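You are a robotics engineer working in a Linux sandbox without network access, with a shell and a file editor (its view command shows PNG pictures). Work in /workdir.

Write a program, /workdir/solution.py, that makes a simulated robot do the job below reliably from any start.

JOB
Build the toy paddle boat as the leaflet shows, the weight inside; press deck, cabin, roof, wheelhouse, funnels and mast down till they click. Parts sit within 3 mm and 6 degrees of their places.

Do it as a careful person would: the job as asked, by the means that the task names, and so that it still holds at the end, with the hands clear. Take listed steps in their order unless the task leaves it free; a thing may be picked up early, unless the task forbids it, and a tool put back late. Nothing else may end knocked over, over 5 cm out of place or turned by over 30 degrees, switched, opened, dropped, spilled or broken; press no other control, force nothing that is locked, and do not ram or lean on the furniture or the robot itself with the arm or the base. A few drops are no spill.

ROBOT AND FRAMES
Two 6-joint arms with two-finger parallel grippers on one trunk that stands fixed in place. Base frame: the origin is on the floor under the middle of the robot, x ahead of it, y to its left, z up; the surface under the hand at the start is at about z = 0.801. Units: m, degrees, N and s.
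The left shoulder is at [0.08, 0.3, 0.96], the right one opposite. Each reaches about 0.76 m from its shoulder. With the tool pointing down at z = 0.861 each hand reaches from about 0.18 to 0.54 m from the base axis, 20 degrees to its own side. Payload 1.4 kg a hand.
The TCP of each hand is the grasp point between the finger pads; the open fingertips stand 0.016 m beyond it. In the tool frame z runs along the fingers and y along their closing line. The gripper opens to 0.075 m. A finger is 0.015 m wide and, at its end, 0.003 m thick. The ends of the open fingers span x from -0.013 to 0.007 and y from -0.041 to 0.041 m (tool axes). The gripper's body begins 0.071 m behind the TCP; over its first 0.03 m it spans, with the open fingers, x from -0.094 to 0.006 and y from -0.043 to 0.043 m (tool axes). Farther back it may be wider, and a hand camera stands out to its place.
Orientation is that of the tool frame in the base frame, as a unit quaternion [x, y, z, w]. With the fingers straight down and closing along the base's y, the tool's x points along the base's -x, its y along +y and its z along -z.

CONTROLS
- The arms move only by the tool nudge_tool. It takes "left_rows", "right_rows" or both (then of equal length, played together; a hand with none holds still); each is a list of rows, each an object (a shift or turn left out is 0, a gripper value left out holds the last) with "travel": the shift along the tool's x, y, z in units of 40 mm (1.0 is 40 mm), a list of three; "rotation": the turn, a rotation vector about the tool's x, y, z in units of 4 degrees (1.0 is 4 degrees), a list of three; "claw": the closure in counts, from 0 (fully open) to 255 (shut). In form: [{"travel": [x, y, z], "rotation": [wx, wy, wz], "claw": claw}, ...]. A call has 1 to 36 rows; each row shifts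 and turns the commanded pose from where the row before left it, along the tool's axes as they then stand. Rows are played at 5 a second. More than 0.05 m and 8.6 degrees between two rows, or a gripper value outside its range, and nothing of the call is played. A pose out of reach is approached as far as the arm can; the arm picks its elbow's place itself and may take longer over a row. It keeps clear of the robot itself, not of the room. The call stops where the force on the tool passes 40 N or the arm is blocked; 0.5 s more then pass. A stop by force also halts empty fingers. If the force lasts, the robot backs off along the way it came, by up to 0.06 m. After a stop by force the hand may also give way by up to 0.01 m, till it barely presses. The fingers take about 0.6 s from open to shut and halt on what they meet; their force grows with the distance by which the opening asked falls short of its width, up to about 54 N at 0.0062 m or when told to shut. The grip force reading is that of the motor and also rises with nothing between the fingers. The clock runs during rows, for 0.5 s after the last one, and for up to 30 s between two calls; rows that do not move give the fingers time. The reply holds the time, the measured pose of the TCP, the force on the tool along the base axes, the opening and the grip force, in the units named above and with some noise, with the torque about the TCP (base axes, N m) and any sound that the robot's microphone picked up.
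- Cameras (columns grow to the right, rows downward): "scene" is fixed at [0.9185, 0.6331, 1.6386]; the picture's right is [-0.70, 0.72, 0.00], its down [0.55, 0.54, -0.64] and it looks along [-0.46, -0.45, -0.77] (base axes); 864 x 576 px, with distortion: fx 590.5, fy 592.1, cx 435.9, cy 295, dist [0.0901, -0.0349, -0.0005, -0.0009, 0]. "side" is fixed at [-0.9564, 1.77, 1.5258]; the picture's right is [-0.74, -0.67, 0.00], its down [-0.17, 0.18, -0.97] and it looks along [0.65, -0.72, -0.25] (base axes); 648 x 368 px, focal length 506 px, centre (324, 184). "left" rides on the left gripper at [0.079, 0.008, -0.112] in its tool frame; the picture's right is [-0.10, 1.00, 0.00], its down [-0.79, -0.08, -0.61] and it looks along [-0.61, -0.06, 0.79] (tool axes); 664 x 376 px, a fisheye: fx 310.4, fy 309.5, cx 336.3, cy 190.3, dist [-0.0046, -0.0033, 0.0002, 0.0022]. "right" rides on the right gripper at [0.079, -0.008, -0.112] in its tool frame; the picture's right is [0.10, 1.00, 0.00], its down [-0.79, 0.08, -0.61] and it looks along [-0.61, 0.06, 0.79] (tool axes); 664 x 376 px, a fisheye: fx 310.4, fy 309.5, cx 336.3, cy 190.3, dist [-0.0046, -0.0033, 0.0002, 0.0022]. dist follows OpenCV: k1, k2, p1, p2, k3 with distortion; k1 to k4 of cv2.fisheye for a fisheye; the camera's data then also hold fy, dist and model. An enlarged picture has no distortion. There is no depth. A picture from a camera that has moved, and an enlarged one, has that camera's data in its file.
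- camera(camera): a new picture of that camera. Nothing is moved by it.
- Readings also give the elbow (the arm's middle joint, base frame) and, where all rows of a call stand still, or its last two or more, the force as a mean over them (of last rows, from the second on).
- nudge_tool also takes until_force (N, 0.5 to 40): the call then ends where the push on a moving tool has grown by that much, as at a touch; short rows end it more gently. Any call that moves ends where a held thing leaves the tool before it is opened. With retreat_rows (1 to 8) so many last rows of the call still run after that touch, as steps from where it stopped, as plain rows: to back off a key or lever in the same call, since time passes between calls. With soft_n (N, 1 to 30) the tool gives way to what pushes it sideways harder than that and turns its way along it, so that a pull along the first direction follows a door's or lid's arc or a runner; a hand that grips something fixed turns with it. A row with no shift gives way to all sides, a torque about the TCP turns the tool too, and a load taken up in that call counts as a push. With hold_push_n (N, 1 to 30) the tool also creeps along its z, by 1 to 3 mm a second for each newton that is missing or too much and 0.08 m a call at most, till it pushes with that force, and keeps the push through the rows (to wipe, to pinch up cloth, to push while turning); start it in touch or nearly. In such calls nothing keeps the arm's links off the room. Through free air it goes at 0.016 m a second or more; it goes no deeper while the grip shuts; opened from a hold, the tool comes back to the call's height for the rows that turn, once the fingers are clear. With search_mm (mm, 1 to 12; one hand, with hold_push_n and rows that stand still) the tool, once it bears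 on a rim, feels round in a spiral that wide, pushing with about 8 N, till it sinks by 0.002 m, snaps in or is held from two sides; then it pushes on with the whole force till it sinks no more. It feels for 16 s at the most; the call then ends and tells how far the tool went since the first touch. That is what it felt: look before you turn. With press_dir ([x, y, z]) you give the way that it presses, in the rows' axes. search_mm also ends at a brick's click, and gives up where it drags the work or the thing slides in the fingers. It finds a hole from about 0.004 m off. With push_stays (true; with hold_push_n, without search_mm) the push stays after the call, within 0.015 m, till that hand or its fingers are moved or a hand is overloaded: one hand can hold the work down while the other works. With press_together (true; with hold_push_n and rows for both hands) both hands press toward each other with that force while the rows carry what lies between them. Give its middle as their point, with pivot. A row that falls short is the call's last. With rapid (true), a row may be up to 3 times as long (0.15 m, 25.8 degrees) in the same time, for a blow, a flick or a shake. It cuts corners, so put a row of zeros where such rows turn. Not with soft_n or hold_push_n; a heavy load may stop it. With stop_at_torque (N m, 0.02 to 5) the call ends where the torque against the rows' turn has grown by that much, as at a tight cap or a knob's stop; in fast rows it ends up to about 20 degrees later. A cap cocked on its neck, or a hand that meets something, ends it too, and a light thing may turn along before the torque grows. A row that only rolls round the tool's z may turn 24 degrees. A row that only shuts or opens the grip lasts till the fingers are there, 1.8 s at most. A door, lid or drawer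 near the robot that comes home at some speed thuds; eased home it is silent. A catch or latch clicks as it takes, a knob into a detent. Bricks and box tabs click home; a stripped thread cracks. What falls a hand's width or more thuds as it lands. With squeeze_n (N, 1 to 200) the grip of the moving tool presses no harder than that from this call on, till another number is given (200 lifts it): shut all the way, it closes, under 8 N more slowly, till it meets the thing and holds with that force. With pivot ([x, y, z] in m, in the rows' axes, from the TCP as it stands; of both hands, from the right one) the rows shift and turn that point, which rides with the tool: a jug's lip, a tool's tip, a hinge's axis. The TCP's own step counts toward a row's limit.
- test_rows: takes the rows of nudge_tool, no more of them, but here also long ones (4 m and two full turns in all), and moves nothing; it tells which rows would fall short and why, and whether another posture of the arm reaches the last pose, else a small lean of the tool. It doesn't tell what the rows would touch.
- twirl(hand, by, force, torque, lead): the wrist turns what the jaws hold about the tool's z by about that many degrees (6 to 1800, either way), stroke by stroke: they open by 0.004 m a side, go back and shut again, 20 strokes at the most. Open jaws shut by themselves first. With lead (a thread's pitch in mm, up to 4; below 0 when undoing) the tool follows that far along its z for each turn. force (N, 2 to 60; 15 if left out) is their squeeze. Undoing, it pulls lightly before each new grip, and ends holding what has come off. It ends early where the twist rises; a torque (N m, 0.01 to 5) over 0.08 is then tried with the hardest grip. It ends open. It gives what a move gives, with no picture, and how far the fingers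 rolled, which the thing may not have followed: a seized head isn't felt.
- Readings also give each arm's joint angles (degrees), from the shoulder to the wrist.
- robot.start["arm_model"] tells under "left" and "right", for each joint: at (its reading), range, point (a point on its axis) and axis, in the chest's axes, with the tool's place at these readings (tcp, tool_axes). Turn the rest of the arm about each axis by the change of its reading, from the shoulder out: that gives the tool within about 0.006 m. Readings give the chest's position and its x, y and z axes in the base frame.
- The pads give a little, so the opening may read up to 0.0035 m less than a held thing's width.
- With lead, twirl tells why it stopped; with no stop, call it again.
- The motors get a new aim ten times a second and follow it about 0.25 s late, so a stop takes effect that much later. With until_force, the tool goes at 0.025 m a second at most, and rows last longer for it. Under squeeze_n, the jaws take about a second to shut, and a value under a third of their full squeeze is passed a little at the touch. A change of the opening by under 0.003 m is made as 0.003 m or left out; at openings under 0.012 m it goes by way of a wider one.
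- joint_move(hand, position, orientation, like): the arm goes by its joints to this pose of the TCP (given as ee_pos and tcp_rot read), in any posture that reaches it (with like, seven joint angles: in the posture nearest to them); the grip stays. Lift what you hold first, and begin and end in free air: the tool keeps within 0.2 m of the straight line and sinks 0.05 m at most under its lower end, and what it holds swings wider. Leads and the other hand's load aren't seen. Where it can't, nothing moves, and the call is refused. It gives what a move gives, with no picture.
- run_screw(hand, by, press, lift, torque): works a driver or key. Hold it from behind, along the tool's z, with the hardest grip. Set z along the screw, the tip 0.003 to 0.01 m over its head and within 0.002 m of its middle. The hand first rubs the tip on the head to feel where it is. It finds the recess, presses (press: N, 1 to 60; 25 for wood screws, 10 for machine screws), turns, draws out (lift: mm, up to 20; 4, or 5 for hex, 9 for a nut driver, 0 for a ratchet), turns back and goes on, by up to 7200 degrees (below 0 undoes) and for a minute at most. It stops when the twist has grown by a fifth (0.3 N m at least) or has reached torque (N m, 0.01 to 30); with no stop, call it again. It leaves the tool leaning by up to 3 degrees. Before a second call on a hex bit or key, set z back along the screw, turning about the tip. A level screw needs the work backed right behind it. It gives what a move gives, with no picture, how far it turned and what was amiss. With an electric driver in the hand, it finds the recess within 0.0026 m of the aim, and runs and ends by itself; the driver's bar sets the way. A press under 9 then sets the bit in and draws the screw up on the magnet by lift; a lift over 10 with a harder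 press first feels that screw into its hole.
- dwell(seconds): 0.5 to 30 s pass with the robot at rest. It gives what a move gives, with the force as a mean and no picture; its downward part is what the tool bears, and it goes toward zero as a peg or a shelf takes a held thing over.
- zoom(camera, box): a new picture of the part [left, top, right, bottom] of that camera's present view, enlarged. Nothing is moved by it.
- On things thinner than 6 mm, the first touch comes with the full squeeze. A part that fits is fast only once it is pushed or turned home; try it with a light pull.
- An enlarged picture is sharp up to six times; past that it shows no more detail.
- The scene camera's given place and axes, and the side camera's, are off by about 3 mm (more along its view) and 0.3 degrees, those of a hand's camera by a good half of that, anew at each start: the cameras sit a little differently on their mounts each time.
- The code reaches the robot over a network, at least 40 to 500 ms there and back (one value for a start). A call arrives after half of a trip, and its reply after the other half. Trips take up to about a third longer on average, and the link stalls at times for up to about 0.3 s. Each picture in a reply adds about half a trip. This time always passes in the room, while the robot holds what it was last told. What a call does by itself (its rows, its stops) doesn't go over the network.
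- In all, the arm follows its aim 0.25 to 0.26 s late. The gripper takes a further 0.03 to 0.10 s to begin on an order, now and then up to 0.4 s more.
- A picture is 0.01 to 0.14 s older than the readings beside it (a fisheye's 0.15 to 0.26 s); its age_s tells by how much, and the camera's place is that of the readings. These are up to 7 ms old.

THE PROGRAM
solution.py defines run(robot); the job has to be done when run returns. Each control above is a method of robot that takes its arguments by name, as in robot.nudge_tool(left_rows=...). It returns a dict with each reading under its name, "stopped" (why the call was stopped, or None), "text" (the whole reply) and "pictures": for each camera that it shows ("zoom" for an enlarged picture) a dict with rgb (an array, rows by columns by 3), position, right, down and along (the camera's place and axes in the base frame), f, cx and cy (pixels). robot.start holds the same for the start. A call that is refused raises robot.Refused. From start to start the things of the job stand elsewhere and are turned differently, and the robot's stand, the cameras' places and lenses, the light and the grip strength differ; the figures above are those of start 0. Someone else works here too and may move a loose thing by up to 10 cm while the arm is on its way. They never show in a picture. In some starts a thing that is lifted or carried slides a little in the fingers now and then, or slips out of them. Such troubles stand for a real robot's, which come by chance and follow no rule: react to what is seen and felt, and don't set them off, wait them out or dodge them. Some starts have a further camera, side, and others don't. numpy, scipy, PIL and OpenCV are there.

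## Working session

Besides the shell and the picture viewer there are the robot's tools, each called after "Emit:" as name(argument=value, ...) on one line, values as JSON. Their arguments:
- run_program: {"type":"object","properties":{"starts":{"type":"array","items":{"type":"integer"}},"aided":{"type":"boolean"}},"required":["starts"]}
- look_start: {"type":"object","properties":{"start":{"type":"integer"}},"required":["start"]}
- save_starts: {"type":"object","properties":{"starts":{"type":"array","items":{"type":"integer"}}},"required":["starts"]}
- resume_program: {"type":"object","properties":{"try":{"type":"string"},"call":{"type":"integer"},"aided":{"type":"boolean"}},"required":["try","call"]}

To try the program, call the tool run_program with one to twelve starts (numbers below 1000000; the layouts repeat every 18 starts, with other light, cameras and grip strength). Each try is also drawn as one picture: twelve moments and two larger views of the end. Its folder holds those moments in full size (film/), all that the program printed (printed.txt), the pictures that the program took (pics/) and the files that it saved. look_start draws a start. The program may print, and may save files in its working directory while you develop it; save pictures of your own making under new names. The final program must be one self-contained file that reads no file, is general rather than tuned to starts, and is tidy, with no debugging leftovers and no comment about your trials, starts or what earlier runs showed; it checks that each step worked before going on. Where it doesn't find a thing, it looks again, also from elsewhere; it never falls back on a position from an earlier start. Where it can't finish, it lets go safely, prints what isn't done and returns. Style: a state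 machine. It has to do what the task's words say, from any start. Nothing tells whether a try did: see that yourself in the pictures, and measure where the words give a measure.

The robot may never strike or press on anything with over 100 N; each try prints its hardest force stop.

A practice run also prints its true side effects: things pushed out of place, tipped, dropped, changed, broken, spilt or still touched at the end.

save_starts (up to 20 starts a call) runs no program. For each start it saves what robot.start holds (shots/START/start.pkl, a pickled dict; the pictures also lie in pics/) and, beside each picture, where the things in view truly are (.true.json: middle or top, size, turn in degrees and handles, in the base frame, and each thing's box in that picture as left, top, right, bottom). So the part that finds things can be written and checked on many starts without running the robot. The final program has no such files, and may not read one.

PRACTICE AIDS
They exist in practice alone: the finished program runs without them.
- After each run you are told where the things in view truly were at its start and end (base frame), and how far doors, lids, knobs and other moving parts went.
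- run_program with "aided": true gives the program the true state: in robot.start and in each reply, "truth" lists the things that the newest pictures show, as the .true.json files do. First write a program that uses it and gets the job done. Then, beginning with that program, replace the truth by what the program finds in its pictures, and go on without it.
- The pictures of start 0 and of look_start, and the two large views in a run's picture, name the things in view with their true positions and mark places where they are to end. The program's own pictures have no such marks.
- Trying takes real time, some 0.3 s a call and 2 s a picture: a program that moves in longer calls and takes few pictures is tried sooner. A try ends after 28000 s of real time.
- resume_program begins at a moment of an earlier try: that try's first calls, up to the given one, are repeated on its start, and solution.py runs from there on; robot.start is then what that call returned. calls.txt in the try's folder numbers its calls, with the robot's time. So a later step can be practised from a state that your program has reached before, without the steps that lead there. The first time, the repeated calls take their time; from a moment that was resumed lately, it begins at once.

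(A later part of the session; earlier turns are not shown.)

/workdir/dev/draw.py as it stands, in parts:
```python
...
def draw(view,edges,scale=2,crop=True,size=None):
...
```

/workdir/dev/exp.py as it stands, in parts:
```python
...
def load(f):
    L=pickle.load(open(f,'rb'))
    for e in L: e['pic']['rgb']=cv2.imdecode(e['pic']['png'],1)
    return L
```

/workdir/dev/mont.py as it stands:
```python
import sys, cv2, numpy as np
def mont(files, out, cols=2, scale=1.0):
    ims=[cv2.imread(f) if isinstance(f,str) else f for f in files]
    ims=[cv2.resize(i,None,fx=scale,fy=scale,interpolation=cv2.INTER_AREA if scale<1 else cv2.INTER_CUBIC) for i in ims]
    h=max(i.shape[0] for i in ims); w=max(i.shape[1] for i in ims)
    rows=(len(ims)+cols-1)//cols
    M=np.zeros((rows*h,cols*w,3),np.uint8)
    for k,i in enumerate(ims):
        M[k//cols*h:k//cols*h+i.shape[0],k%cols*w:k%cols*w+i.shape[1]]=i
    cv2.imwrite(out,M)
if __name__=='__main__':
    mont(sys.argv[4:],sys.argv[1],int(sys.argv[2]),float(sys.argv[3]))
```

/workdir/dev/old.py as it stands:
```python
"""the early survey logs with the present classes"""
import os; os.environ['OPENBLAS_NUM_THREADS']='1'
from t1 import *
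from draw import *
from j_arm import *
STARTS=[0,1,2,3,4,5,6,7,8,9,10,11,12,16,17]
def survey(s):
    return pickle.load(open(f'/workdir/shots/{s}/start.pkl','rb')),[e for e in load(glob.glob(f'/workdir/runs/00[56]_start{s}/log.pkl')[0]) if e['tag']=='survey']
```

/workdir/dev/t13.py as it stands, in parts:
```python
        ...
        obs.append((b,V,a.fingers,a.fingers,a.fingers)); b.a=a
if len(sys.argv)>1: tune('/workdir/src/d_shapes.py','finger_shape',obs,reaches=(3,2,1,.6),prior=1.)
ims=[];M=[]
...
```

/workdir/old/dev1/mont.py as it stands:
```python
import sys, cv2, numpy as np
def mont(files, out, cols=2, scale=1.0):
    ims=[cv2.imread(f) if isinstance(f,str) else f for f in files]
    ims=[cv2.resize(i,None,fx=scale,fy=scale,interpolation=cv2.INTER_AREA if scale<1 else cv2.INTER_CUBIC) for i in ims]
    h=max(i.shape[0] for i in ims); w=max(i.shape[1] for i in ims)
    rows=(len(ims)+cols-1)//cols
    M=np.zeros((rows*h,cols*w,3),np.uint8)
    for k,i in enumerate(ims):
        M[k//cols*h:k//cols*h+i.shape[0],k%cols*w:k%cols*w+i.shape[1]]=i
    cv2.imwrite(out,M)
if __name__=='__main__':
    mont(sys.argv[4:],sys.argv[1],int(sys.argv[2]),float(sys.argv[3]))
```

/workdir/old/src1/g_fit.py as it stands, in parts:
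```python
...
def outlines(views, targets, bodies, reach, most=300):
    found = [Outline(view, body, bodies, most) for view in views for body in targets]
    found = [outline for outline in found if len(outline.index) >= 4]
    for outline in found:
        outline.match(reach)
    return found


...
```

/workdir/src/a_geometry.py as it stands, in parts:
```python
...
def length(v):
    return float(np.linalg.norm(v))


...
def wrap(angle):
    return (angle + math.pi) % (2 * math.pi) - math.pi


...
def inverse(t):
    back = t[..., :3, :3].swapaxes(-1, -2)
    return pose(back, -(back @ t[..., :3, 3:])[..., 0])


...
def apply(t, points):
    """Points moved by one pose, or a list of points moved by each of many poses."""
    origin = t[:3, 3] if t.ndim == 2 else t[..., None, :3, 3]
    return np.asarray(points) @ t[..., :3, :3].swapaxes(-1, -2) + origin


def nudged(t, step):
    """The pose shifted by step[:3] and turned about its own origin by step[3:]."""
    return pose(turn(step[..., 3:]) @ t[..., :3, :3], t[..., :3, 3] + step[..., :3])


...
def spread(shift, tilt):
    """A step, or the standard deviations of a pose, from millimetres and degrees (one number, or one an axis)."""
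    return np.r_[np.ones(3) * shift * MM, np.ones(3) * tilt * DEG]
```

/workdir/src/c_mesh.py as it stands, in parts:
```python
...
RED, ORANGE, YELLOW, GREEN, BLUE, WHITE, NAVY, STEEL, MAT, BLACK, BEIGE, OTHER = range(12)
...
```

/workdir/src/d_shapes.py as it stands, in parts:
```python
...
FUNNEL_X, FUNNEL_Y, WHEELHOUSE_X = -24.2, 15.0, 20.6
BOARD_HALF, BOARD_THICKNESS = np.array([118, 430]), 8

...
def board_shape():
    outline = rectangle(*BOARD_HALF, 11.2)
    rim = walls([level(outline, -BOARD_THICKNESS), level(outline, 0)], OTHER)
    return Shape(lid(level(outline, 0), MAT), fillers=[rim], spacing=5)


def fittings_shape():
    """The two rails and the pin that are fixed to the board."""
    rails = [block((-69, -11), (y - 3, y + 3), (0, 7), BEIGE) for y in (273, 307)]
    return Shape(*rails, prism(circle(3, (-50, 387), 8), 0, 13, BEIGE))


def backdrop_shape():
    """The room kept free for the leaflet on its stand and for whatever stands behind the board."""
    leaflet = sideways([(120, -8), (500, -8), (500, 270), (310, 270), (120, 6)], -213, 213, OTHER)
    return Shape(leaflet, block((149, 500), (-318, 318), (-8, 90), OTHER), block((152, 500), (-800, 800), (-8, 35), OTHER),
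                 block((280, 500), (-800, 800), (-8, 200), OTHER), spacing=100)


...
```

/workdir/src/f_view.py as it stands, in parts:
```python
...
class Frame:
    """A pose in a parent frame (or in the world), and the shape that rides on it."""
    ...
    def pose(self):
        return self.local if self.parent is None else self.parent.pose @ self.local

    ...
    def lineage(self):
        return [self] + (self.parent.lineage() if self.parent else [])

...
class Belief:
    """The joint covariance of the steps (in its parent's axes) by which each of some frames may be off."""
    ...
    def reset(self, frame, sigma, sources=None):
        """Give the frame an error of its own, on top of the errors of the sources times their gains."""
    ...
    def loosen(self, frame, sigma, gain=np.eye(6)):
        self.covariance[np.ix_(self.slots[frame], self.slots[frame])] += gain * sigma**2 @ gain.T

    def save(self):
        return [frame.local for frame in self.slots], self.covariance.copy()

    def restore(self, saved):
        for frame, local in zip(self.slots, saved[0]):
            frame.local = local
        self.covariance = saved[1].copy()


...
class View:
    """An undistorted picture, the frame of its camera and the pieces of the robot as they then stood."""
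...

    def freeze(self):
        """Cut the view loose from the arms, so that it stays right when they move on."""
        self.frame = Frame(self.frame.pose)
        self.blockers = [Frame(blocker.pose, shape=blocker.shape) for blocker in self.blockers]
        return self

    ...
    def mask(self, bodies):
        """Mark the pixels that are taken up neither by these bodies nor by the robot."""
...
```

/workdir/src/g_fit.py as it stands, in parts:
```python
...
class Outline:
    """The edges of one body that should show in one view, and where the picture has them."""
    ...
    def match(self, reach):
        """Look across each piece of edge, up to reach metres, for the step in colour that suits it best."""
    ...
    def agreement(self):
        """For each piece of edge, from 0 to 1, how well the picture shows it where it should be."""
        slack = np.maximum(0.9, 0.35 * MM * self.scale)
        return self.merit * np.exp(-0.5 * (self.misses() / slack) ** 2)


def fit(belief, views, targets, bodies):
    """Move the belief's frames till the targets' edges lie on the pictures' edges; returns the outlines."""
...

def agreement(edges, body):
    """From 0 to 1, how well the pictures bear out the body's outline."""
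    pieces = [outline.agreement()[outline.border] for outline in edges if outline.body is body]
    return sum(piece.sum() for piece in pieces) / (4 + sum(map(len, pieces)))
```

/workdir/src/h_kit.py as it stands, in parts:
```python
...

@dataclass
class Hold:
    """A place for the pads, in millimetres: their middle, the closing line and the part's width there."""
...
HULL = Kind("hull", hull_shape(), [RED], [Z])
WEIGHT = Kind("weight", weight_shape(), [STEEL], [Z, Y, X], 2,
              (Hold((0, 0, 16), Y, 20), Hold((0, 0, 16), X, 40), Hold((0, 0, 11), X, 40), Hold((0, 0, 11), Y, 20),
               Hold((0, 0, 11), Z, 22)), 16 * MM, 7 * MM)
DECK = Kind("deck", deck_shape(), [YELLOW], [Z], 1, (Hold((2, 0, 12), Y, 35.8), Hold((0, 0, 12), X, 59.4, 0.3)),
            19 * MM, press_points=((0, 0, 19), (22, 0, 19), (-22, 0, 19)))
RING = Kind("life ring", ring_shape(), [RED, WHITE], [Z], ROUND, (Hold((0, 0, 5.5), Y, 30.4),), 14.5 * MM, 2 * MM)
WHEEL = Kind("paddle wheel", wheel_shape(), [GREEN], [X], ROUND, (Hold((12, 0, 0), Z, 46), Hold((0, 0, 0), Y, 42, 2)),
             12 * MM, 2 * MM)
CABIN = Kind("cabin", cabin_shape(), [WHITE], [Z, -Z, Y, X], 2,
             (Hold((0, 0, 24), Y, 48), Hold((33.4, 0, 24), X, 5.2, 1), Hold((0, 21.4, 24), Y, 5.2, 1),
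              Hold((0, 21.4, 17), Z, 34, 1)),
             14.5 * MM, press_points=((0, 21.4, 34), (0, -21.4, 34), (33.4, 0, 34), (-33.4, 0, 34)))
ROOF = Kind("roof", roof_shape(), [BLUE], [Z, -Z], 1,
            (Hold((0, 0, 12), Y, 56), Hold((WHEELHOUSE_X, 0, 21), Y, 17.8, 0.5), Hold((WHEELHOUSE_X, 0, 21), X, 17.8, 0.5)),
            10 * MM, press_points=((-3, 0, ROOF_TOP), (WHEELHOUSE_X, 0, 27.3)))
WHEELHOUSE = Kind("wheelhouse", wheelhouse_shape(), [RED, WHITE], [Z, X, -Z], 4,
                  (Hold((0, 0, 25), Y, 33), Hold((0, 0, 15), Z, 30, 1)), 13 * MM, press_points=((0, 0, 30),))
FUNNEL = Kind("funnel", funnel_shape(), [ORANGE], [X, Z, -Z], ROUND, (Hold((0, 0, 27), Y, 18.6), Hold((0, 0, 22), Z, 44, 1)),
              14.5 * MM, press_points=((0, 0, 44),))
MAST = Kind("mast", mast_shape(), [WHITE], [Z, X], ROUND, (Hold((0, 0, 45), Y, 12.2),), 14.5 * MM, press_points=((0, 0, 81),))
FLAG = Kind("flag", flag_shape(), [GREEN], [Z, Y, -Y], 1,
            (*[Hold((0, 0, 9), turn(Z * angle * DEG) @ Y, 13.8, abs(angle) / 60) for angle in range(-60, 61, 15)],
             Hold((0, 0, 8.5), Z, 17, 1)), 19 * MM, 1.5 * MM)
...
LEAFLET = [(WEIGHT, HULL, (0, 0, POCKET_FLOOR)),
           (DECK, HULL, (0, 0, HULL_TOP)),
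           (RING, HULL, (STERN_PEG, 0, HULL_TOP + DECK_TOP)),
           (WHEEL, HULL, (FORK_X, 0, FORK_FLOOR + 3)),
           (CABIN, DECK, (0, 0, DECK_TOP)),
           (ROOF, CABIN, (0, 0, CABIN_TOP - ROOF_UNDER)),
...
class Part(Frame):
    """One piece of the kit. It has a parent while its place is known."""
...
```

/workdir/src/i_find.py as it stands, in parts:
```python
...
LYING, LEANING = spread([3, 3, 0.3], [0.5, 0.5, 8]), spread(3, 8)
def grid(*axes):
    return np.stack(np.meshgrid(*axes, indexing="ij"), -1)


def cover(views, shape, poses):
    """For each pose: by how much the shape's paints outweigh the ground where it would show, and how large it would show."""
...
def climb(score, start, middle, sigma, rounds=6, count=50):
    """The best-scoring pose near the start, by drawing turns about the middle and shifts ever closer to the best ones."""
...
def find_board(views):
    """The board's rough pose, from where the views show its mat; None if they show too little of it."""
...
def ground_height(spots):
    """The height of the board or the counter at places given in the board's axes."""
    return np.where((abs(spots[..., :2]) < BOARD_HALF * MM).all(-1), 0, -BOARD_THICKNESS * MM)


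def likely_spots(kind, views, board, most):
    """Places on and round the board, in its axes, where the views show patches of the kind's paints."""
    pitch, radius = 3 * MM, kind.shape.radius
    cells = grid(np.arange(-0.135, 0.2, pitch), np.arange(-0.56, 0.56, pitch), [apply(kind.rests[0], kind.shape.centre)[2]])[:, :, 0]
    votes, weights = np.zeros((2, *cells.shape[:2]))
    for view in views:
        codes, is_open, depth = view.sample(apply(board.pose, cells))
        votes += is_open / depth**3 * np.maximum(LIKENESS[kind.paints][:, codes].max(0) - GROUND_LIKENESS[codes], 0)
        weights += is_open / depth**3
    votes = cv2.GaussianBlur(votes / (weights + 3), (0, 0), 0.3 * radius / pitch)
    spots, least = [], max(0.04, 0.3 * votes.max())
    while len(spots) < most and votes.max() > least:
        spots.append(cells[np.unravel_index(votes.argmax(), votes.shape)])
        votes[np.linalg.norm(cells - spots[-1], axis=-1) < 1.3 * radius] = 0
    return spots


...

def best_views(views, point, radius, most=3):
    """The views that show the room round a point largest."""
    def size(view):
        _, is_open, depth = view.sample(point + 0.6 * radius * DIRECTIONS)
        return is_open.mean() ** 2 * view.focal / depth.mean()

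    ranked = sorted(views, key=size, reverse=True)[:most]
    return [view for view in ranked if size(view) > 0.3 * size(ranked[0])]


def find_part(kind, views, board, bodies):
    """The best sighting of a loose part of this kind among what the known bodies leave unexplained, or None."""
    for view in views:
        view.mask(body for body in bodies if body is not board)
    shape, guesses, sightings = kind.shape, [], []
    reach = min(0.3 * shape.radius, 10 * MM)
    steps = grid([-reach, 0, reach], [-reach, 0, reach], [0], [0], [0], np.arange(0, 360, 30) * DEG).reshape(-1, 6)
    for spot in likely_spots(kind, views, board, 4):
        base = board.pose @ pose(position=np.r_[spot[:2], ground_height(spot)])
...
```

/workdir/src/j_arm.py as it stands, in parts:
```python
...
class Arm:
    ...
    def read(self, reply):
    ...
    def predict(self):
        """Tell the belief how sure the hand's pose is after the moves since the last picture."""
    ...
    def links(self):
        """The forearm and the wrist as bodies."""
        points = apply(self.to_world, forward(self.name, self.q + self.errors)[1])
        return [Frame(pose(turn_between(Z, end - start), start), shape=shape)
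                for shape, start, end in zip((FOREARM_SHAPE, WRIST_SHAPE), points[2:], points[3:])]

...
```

```bash
cd /workdir && cat > src/k_world.py <<'EOF'
from j_arm import *  # build: drop


# ----------------------------------------------------------------------------
# What the robot knows of its work place
# ----------------------------------------------------------------------------

SURE, LIKELY = 0.45, 0.25
EASIEST_FIRST = [HULL, DECK, ROOF, WHEEL, CABIN, WHEELHOUSE, FUNNEL, RING, MAST, FLAG, WEIGHT]


class World:
    def __init__(self, start):
        self.belief = Belief()
        self.arms = [Arm(name, self.belief, start) for name in SIDE]
        self.board = Frame(np.eye(4), shape=board_shape())
        self.fittings = Frame(np.eye(4), self.board, fittings_shape())
        self.backdrop = Frame(np.eye(4), self.board, backdrop_shape())
        self.hull = Part(HULL)
        self.parts = [self.hull]
        for kind, support, seat in LEAFLET:
            self.parts.append(Part(kind, next(part for part in self.parts if part.kind is support), seat))
        self.album = []

    @property
    def has_board(self):
        return self.board in self.belief.slots

    def knows(self, part):
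        return not isinstance(part.lineage()[-1], Part)

    @property
    def known(self):
        return [part for part in self.parts if self.knows(part)]

    @property
    def missing(self):
        return [part for kind in EASIEST_FIRST for part in self.parts if part.kind is kind and part.parent is None]

    def other(self, arm):
        return self.arms[arm is self.arms[0]]

    def place(self, part, where, parent, sigma):
        part.put(where, parent)
        self.belief.reset(part, sigma)

    def view(self, arm, picture):
        other = self.other(arm)
        return View(picture, arm.camera, [arm.hand, *arm.fingers, other.hand, *other.fingers, *other.links()])

    def gauge_camera(self, arm, view):
        """Find how the camera sits on its mount from where it shows its own fingers."""
        fit(self.belief, [view], arm.fingers, [])

    def locate_board(self, views):
        where = find_board(views)
        if where is not None:
            self.board.local = where
            self.belief.reset(self.board, spread([15, 25, 10], [0.01, 0.01, 3]))

    def update(self, views):
        """Bring arms, board and known parts into line with new views; returns the outlines."""
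        for arm in self.arms:
            arm.predict()
        self.belief.loosen(self.board, spread([0.4, 0.4, 0.02], [0, 0, 0.05]))
        for part in self.known:
            self.belief.loosen(part, spread([0.5, 0.5, 0.05], [0.05, 0.05, 0.5]) if part.parent is self.board else spread(0.1, 0.15))
        bodies = [self.board, *self.known]
        edges = fit(self.belief, views, bodies, bodies)
        self.album = self.album[-8:] + [view.freeze() for view in views]
        return edges

    def spot(self, part, views, least):
        """Look for a loose part in the views, and take note of it if it shows well enough."""
        bodies = [self.board, self.fittings, *[body for body in self.known if part not in body.lineage()]]
        sighting = find_part(part.kind, views, self.board, bodies)
        if sighting is None or sighting.quality < least:
            return None
        self.place(part, sighting.pose, self.board, LEANING / 2 if sighting.leaning else LYING / 2)
        return sighting
EOF
python - <<'EOF'
p='/workdir/src/i_find.py'; s=open(p).read()
s=s.replace('''    votes = cv2.GaussianBlur(''','''    votes[(cells[..., 0] > BOARD_HALF[0] * MM) & (abs(cells[..., 1]) < LEAFLET_HALF * MM)] = 0
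    votes = cv2.GaussianBlur(''')
open(p,'w').write(s)
p='/workdir/src/d_shapes.py'; s=open(p).read()
s=s.replace("BOARD_HALF, BOARD_THICKNESS = np.array([118, 430]), 8","BOARD_HALF, BOARD_THICKNESS, LEAFLET_HALF = np.array([118, 430]), 8, 213").replace("-213, 213, OTHER","-LEAFLET_HALF, LEAFLET_HALF, OTHER")
open(p,'w').write(s)
p='/workdir/src/h_kit.py'; s=open(p).read()
s=s.replace("@dataclass\nclass Kind","@dataclass(eq=False)\nclass Kind")
open(p,'w').write(s)
EOF
cd dev && cat > truth.py <<'EOF'
import numpy as np, math
KEY={'boat hull':'hull','metal weight':'weight','paddle wheel':'paddle wheel','green flag':'flag','life ring':'life ring','boat deck':'deck','boat cabin':'cabin','cabin roof':'roof','boat wheelhouse':'wheelhouse','orange funnel':'funnel','boat mast':'mast'}
def align(A,B):
    a,b=A-A.mean(0),B-B.mean(0); t=math.atan2((a[:,0]*b[:,1]-a[:,1]*b[:,0]).sum(),(a[:,:2]*b[:,:2]).sum()); R=np.array([[math.cos(t),-math.sin(t),0],[math.sin(t),math.cos(t),0],[0,0,1]])
    return R,B.mean(0)-R@A.mean(0),t
def compare(parts,truth):
    T=[min((t for t in truth if KEY.get(t['name'])==p.kind.name),key=lambda t:np.linalg.norm(t['centre']-p.centre),default=None) for p in parts]
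    parts,T=zip(*[(p,t) for p,t in zip(parts,T) if t])
    A=np.array([p.centre for p in parts]); B=np.array([t['centre'] for t in T]); ok=np.linalg.norm(A-B-np.median(A-B,0),axis=1)<.02
    R,d,yaw=align(A[ok],B[ok]); out={}
    for p,t in zip(parts,T):
        per=360/p.kind.folds; y=(math.degrees(math.atan2(p.pose[1,0],p.pose[0,0])+yaw)-t['yaw']+per/2)%per-per/2
        tilt=math.degrees(math.acos(np.clip(p.pose[2,2],-1,1)))
        out[p]=(np.linalg.norm(R@p.centre+d-t['centre'])*1000,0 if p.kind.is_round or t['tilt']>50 else y,0 if p.kind.name=='paddle wheel' else tilt-t['tilt'])
    return out
EOF
cat > t14.py <<'EOF'
from old import *
from k_world import *
from truth import *
import json
def truth(s):
    T={}
    for f in glob.glob(f'/workdir/shots/{s}/pics/*.true.json'):
        J=json.load(open(f))
        for t in (J if isinstance(J,list) else J['things']): T[t['name'],tuple(np.round(t['centre'],2))]=t
    return list(T.values())
for s in map(int,sys.argv[1:]):
    st,L=survey(s); t0=time.time(); w=World(st); Q={}; line=''
    for i in range(0,6,2):
        for a in w.arms: a.read(L[i]['read'])
        V=[w.view(a,e['pic']) for a,e in zip(w.arms,L[i:i+2])]
        if i==0:
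            for a,v in zip(w.arms,V): w.gauge_camera(a,v)
            w.locate_board(V)
        E=w.update(V); line+=' b%.2f'%agreement(E,w.board)
        for p in w.missing:
            if i==4 or p.kind in EASIEST_FIRST[:3]: Q[p]=w.spot(p,w.album,SURE if i<4 else .05)
    C=compare(w.known,truth(s)+sum([e['truth'] for e in L],[]))
    for p in w.parts:
        c=C.get(p); line+=' %s'%p.kind.name.split()[-1][:6]+(' NONE' if not Q[p] else ' %.2f%s'%(Q[p].quality,'L'*Q[p].leaning)+('' if c and c[0]<3.5 and abs(c[1])<5 and abs(c[2])<5 else '[%.0f %.0f %.0f]'%c if c else '?'))
    print(s,line,'%.0fs'%(time.time()-t0))
    B=[w.board]+w.known; ims=[]
    for v in w.album:
        E=[o for o in (Outline(v,b,B) for b in B) if len(o.index)>3]
        for o in E: o.match(.5*MM)
        ims.append(draw(v,E,crop=False)[:900])
    for k,im in enumerate(ims): cv2.imwrite(f'/workdir/v/s{s}_{k}.png',im)
EOF
python t14.py 0 2 4 6 8 10 12 17 & python t14.py 1 3 5 7 9 11 16; wait
```

```text
1  b0.43 b0.15 b0.12 hull 0.08L[8 3 22] weight 0.19[33 24 90] deck 0.16[38 14 -5] ring 0.10[283 0 0] wheel 0.11 cabin 0.09L[160 -78 98] roof 0.11L[7 -174 3] wheelh 0.11L[433 -38 68] funnel 0.16L[43 0 24] funnel NONE mast 0.28[587 0 94] flag 0.14L[186 -15 -8] 17s
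3  b0.53 b0.26 b0.17 hull NONE weight 0.21L[208 82 24] deck 0.13[20 -2 1] ring NONE wheel 0.12L[22 0 0] cabin 0.14L[13 3 11] roof 0.48L[32 0 10] wheelh 0.06L[264 -4 27] funnel 0.13L[13 0 2] funnel NONE mast 0.21[524 0 94] flag 0.13L[136 -26 20] 15s
5  b0.76 b0.74 b0.71 hull 0.40 weight 0.39L[437 35 36] deck 0.41 ring 0.49 wheel 0.62 cabin 0.54 roof 0.55L[2 -2 176] wheelh 0.56 funnel 0.50 funnel 0.40 mast 0.34[263 0 95] flag 0.68 12s
7  b0.53 b0.47 b0.52 hull 0.16L[310 82 34] weight 0.21L[191 27 119] deck 0.46L ring NONE wheel 0.44[6 0 0] cabin 0.16L[388 -43 102] roof 0.52L[9 8 19] wheelh NONE funnel 0.18L[37 0 4] funnel 0.15L[5 0 2] mast 0.15[268 0 0] flag 0.31L[4 13 69] 19s
9  b0.68 b0.74 b0.73 hull 0.55L[4 -1 1] weight 0.20[280 17 90] deck 0.39 ring 0.06[527 0 0] wheel 0.37L cabin 0.18L[52 -13 34] roof 0.60[6 2 178] wheelh 0.47 funnel 0.44 funnel 0.34 mast 0.43[538 0 94] flag 0.20[346 152 90] 11s
11  b0.58 b0.20 b0.16 hull 0.25L[34 -7 2] weight 0.14L[745 31 110] deck 0.45L[0 -4 7] ring 0.05[443 0 0] wheel 0.12[31 0 0] cabin 0.10[461 -29 90] roof 0.58[71 -7 178] wheelh 0.17[47 -8 0] funnel 0.22[84 0 -11] funnel 0.09L[84 0 21] mast 0.18L[197 0 12] flag 0.29L[77 101 118] 11s
16  b0.68 b0.68 b0.71 hull 0.55 weight 0.33L[209 -41 79] deck 0.48 ring 0.09L[583 0 58] wheel 0.64 cabin 0.39 roof 0.46 wheelh 0.57 funnel 0.59 funnel 0.42 mast 0.34[343 0 94] flag 0.58 13s
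0  b0.33 b0.07 b0.08 hull 0.09L[nan -112 19] weight 0.19L[nan -36 13] deck NONE ring 0.09L[nan 0 22] wheel NONE cabin 0.05L[nan -69 93] roof 0.06L[nan 100 155] wheelh 0.07L[nan 16 85] funnel NONE funnel NONE mast 0.12L[nan 0 99] flag 0.10L[nan -39 31] 70s
2  b0.61 b0.69 b0.76 hull 0.29[4 -1 1] weight 0.34[802 -20 0] deck 0.61L[26 2 4] ring 0.20L[8 0 3] wheel 0.67[5 0 0] cabin 0.36L[8 1 1] roof 0.80[4 180 0] wheelh 0.50L[9 2 0] funnel 0.30L[11 0 -1] funnel 0.28[18 0 1] mast 0.36[534 0 94] flag 0.26L[212 -90 11] 14s
4  b0.71 b0.63 b0.66 hull 0.39 weight 0.55[7 1 0] deck 0.46 ring 0.34 wheel 0.60 cabin 0.54 roof 0.55 wheelh 0.33 funnel 0.34 funnel 0.27 mast 0.36[507 0 94] flag 0.70 13s
6  b0.54 b0.36 b0.36 hull NONE weight 0.29[nan 18 0] deck 0.17[nan -1 1] ring 0.05[nan 0 0] wheel 0.33[nan 0 0] cabin 0.10L[nan -6 70] roof 0.13L[nan -15 20] wheelh NONE funnel NONE funnel NONE mast 0.10L[nan 0 78] flag 0.54[nan -143 90] 10s
8  b0.08 b0.05 b0.05 hull NONE weight 0.18[nan -75 0] deck NONE ring 0.05L[nan 0 33] wheel NONE cabin 0.08L[nan -24 78] roof NONE wheelh NONE funnel NONE funnel NONE mast 0.08[nan 0 94] flag NONE 8s
10  b0.62 b0.59 b0.69 hull 0.32L weight 0.48 deck 0.36 ring 0.39 wheel 0.67 cabin 0.42 roof 0.52 wheelh 0.43 funnel 0.42 funnel 0.41 mast 0.33[496 0 94] flag 0.62 12s
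12  b0.28 b0.10 b0.07 hull NONE weight 0.17[nan 70 90] deck 0.12L[nan 3 32] ring NONE wheel NONE cabin 0.07L[nan -69 90] roof 0.20L[nan 3 150] wheelh 0.05L[nan 30 69] funnel NONE funnel NONE mast 0.20L[nan 0 85] flag NONE 17s
17  b0.69 b0.75 b0.74 hull 0.38L weight 0.26[738 0 -90] deck 0.41[5 0 1] ring 0.10L[431 0 32] wheel 0.56 cabin 0.13[388 -19 89] roof 0.57[3 180 1] wheelh 0.20L[7 -0 1] funnel 0.50 funnel 0.26[8 0 1] mast 0.27[344 0 95] flag 0.57 14s/workdir/dev/truth.py:4: RuntimeWarning: Mean of empty slice.
  a,b=A-A.mean(0),B-B.mean(0); t=math.atan2((a[:,0]*b[:,1]-a[:,1]*b[:,0]).sum(),(a[:,:2]*b[:,:2]).sum()); R=np.array([[math.cos(t),-math.sin(t),0],[math.sin(t),math.cos(t),0],[0,0,1]])
numpy/_core/_methods.py:136: RuntimeWarning: invalid value encountered in divide
  ret = um.true_divide(
/workdir/dev/truth.py:5: RuntimeWarning: Mean of empty slice.
  return R,B.mean(0)-R@A.mean(0),t
```

```bash
cd /workdir/v && python ../dev/mont.py a.png 3 0.36 s0_0.png s0_1.png s3_0.png s3_1.png s6_0.png s6_1.png s2_0.png s2_1.png s2_3.png
```

```text
(no output)
```

View /workdir/v/a.png

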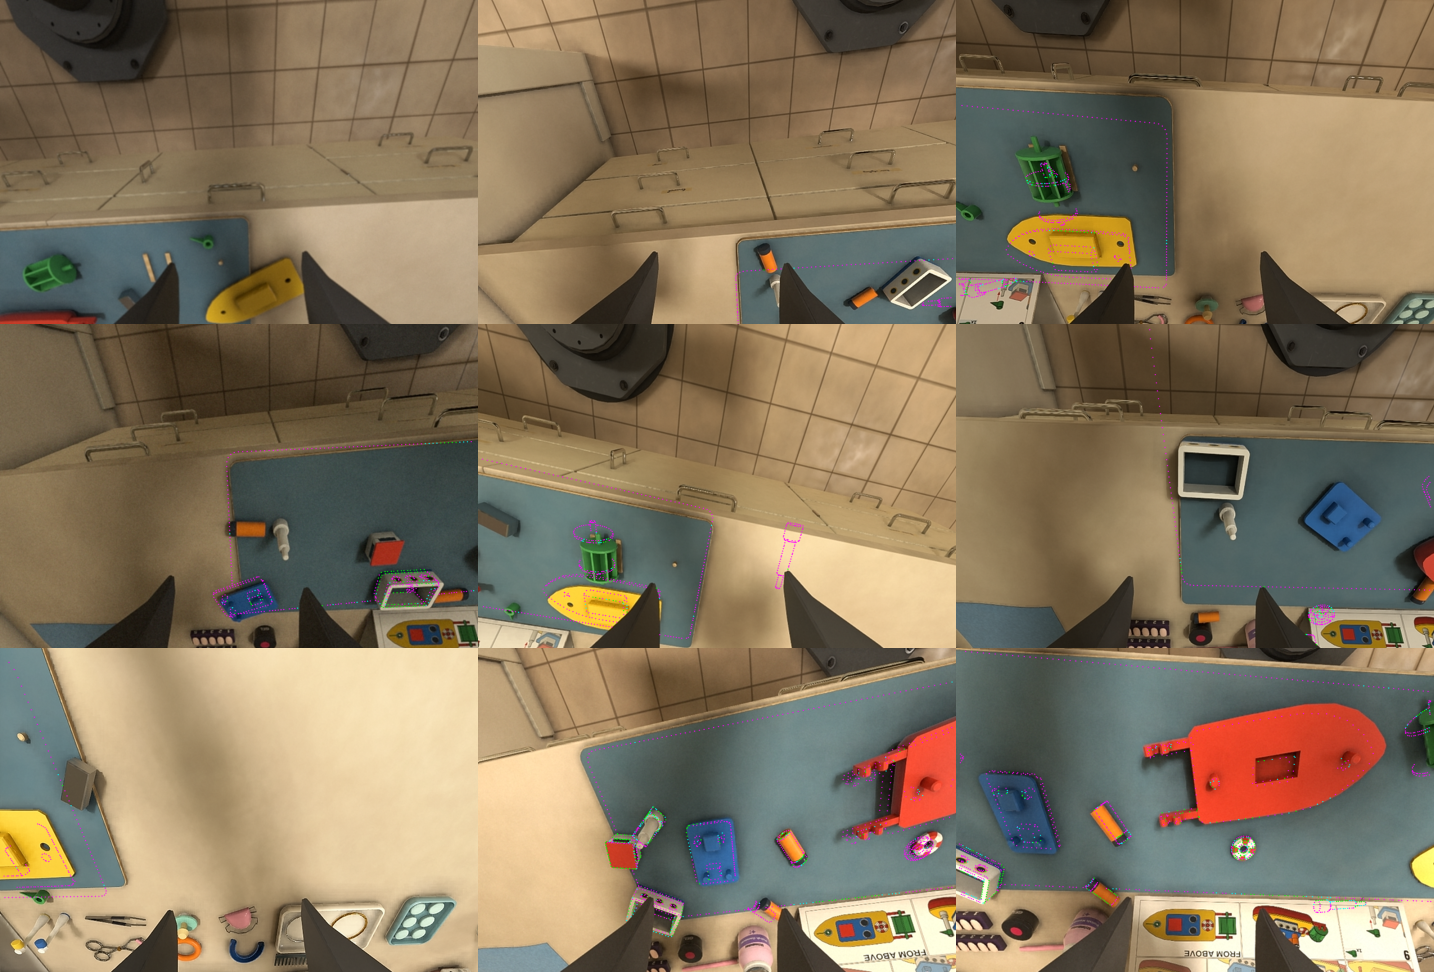

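```bash
cd /workdir && python - <<'EOF'
def sub(p,*pairs):
    p='/workdir/src/'+p; s=open(p).read()
    for a,b in zip(pairs[::2],pairs[1::2]):
        assert a in s,(p,a); s=s.replace(a,b)
    open(p,'w').write(s)
import inspect
open('/workdir/dev/ed.py','w').write('''def sub(p,*pairs):
    p=p if p.startswith('/') else '/workdir/src/'+p; s=open(p).read()
    for a,b in zip(pairs[::2],pairs[1::2]):
        if a not in s: print('NOT FOUND',p,a[:70])
        s=s.replace(a,b)
    open(p,'w').write(s)
def between(p,a,b,new):
    p=p if p.startswith('/') else '/workdir/src/'+p; s=open(p).read(); i=s.index(a); j=s.index(b,i) if b else len(s)
    open(p,'w').write(s[:i]+new+s[j:])
''')
sub('f_view.py','''    def freeze(self):
        """Cut the view loose from the arms, so that it stays right when they move on."""
        self.frame = Frame(self.frame.pose)
        self.blockers = [Frame(blocker.pose, shape=blocker.shape) for blocker in self.blockers]
''','''    def freeze(self, anchor):
        """Tie the view to the anchor instead of the arms, so that it stays right when they move on."""
        self.frame, *self.blockers = [Frame(inverse(anchor.pose) @ frame.pose, anchor, frame.shape)
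                                      for frame in (self.frame, *self.blockers)]
''')
sub('k_world.py','view.freeze()','view.freeze(self.board)')
sub('g_fit.py','''def agreement(edges, body):
    """From 0 to 1, how well the pictures bear out the body's outline."""
    pieces = [outline.agreement()[outline.border] for outline in edges if outline.body is body]
    return sum(piece.sum() for piece in pieces) / (4 + sum(map(len, pieces)))
''','''def agreement(edges, body):
    """From 0 to 1, how well the pictures bear out the body's edges. Those within one paint often show faintly."""
    found, expected = 0, 4
    for outline in edges:
        if outline.body is body:
            found += outline.agreement() @ np.where(outline.border, 1, 0.6)
            expected += np.where(outline.border, 1, 0.35).sum()
    return found / expected
''')
sub('i_find.py','''    votes = cv2.GaussianBlur(votes / (weights + 3), (0, 0), 0.3 * radius / pitch)
''','''    votes /= weights + 3
    votes = cv2.GaussianBlur(votes, (0, 0), 0.25 * radius / pitch) - 1.3 * cv2.blur(votes, (int(3 * radius / pitch),) * 2)
''','''max(0.04, 0.3 * votes.max())''','''max(0.04, 0.25 * votes.max())''')
s=open('/workdir/src/i_find.py').read()
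s=s[:s.index('def find_part')]+'''def sightings_at(kind, views, base, bodies):
    """The poses in which a part of this kind may lie near the origin of the base, on its x-y plane."""
    shape, guesses, sightings = kind.shape, [], []
    reach = min(0.3 * shape.radius, 10 * MM)
    steps = grid([-reach, 0, reach], [-reach, 0, reach], [0], [0], [0], np.arange(0, 360, 30) * DEG).reshape(-1, 6)

    def score(poses):
        return cover(views, shape, poses)[0]

    for number, rest in enumerate(kind.rests):
        poses = nudged(base, steps) @ rest
        scores = score(poses)
        for _ in range(1 if kind.is_round and abs(rest[2, 2]) > 0.9 else 2):
            best = scores.argmax()
            where, gain = climb(score, poses[best], shape.centre, np.array([reach / 2, reach / 2, 0, 0, 0, 12 * DEG]), 4, 36)
            guesses.append((gain, where, 0.9 if number else 1))
            scores[abs(wrap(steps[:, 5] - steps[best, 5])) < 70 * DEG] = -np.inf
    least = max(0.7 * max(guess[0] for guess in guesses), 1e-5)
    sightings = [examine(kind, views, where, bodies, LYING, odds) for gain, where, odds in guesses if gain > least]
    sightings.sort(key=lambda sighting: -sighting.quality)
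    if sightings and 0.06 < sightings[0].quality < 0.6:
        for sighting in sightings[:2]:
            where = climb(score, sighting.pose, shape.centre, spread(3, min(15, 0.4 / shape.radius)), 8)[0]
            sightings.append(examine(kind, views, where, bodies, LEANING, 0.85 * sighting.odds))
    return sightings


def find_part(kind, views, board, bodies):
    """The best sighting of a loose part of this kind among what the known bodies leave unexplained, or None."""
    for view in views:
        view.mask(body for body in bodies if body is not board)
    sightings = []
    for spot in likely_spots(kind, views, board, 5):
        base = board.pose @ pose(position=np.r_[spot[:2], ground_height(spot)])
        near = best_views(views, apply(board.pose, spot), kind.shape.radius)
        close = [body for body in bodies if length(body.centre - base[:3, 3]) < body.shape.radius + kind.shape.radius + 0.06]
        sightings += sightings_at(kind, near, base, close)
        if any(sighting.quality > 0.5 for sighting in sightings):
            break
    return max(sightings, key=lambda sighting: sighting.quality, default=None)
'''
a=s.index('@dataclass\nclass Sighting'); b=s.index('def best_views')
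s=s[:a]+'''@dataclass
class Sighting:
    """A pose for a part: how free its fit was, how usual such a pose is and how well it shows (both up to 1)."""
    pose: np.ndarray
    sigma: np.ndarray
    odds: float
    quality: float


def examine(kind, views, where, bodies, sigma, odds=1.0):
    """Fit a part's edges from a rough pose, the cameras giving a little."""
    body, belief = Frame(where, shape=kind.shape), Belief()
    for view in views[1:]:
        belief.reset(view.frame, spread(1, 0.03))
    cameras = belief.save()
    belief.reset(body, sigma)
    edges = agreement(fit(belief, views, [body], bodies + [body]), body)
    gain, size = cover(views, kind.shape, body.local[None])
    belief.restore(cameras)
    paints = max(gain[0], 0) / (0.7 * size[0] + 1e-4)
    return Sighting(body.local, sigma, odds, odds * edges * (0.5 + 0.5 * paints))


'''+s[b:]
open('/workdir/src/i_find.py','w').write(s)
sub('k_world.py','LEANING / 2 if sighting.leaning else LYING / 2','sighting.sigma / 2')
EOF
cd dev && sed -i "s/Q\[p\].leaning/(Q[p].sigma is LEANING)/; s/st,L=survey(s); t0/st,L=survey(s); L=L[4:]+L[2:4]+L[:2]; t0/" t14.py && (python t14.py 0 2 4 6 8 10 12 17 & python t14.py 1 3 5 7 9 11 16; wait) 2>&1 | grep '^[0-9]'
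```

```text
Still running in the background as job /tmp/bash_jobs.1000/73a857b10ac9 (pid 2495).
```

```bash
ps aux | grep t14 | head; pkill -INT -f t14.py; pkill -f t14.py; sleep 2; cat /tmp/bash_jobs.1000/73a857b10ac9/stdout
```

```text
agent     2520  0.0  0.0   4320  2652 ?        S    00:12   0:00 grep t14
1  b0.47 b0.15 b0.06 hull NONE weight 0.15L[143 18 139] deck 0.69L[65 -11 9] ring 0.16L[259 0 24] wheel 0.09[82 0 0] cabin 0.10[246 35 90] roof 0.16L[0 -166 19] wheelh 0.39L[144 -12 3] funnel NONE funnel NONE mast 0.32L[23 0 13] flag 0.29L[196 -144 -7] 13s
3  b0.70 b0.48 b0.65 hull 0.60L[7 -0 3] weight 0.37L[261 -79 52] deck 0.63L[4 1 3] ring 0.36[8 0 0] wheel 0.57L[7 0 0] cabin 0.22L[19 86 6] roof 0.54 wheelh 0.10L[291 -5 61] funnel 0.29L[10 0 -2] funnel 0.26[10 0 1] mast 0.70[7 0 2] flag 0.78[6 -1 1] 16s
5  b0.72 b0.69 b0.71 hull 0.54 weight 0.52 deck 0.57 ring 0.57 wheel 0.82 cabin 0.65 roof 0.65[2 2 178] wheelh 0.59 funnel 0.47 funnel 0.42 mast 0.35[498 0 95] flag 0.82 6s
7  b0.77 b0.73 b0.78 hull 0.52 weight 0.49 deck 0.49L ring 0.17L[219 0 22] wheel 0.79 cabin 0.68 roof 0.61[4 0 0] wheelh 0.42 funnel 0.42 funnel 0.42 mast 0.75 flag 0.89 8s
9  b0.74 b0.50 b0.61 hull 0.49L[6 -1 1] weight 0.30 deck 0.65[5 -0 1] ring 0.14[319 0 0] wheel 0.34L[16 0 0] cabin 0.23L[150 -90 78] roof 0.53L[8 -177 2] wheelh 0.45 funnel 0.43 funnel 0.40 mast 0.84[5 0 0] flag 0.32L[183 12 76] 14s
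11  b0.79 b0.69 b0.75 hull 0.79 weight 0.51 deck 0.66 ring 0.17L[212 0 43] wheel 0.79 cabin 0.54 roof 0.81 wheelh 0.57 funnel 0.55[6 0 -11] funnel 0.45 mast 0.81 flag 0.86 8s
16  b0.60 b0.65 b0.64 hull 0.50 weight 0.25L[574 49 29] deck 0.70 ring 0.60 wheel 0.75 cabin 0.41L[6 0 1] roof 0.66 wheelh 0.46L[8 0 1] funnel 0.58 funnel 0.39 mast 0.32[351 0 95] flag 0.81 12s
```

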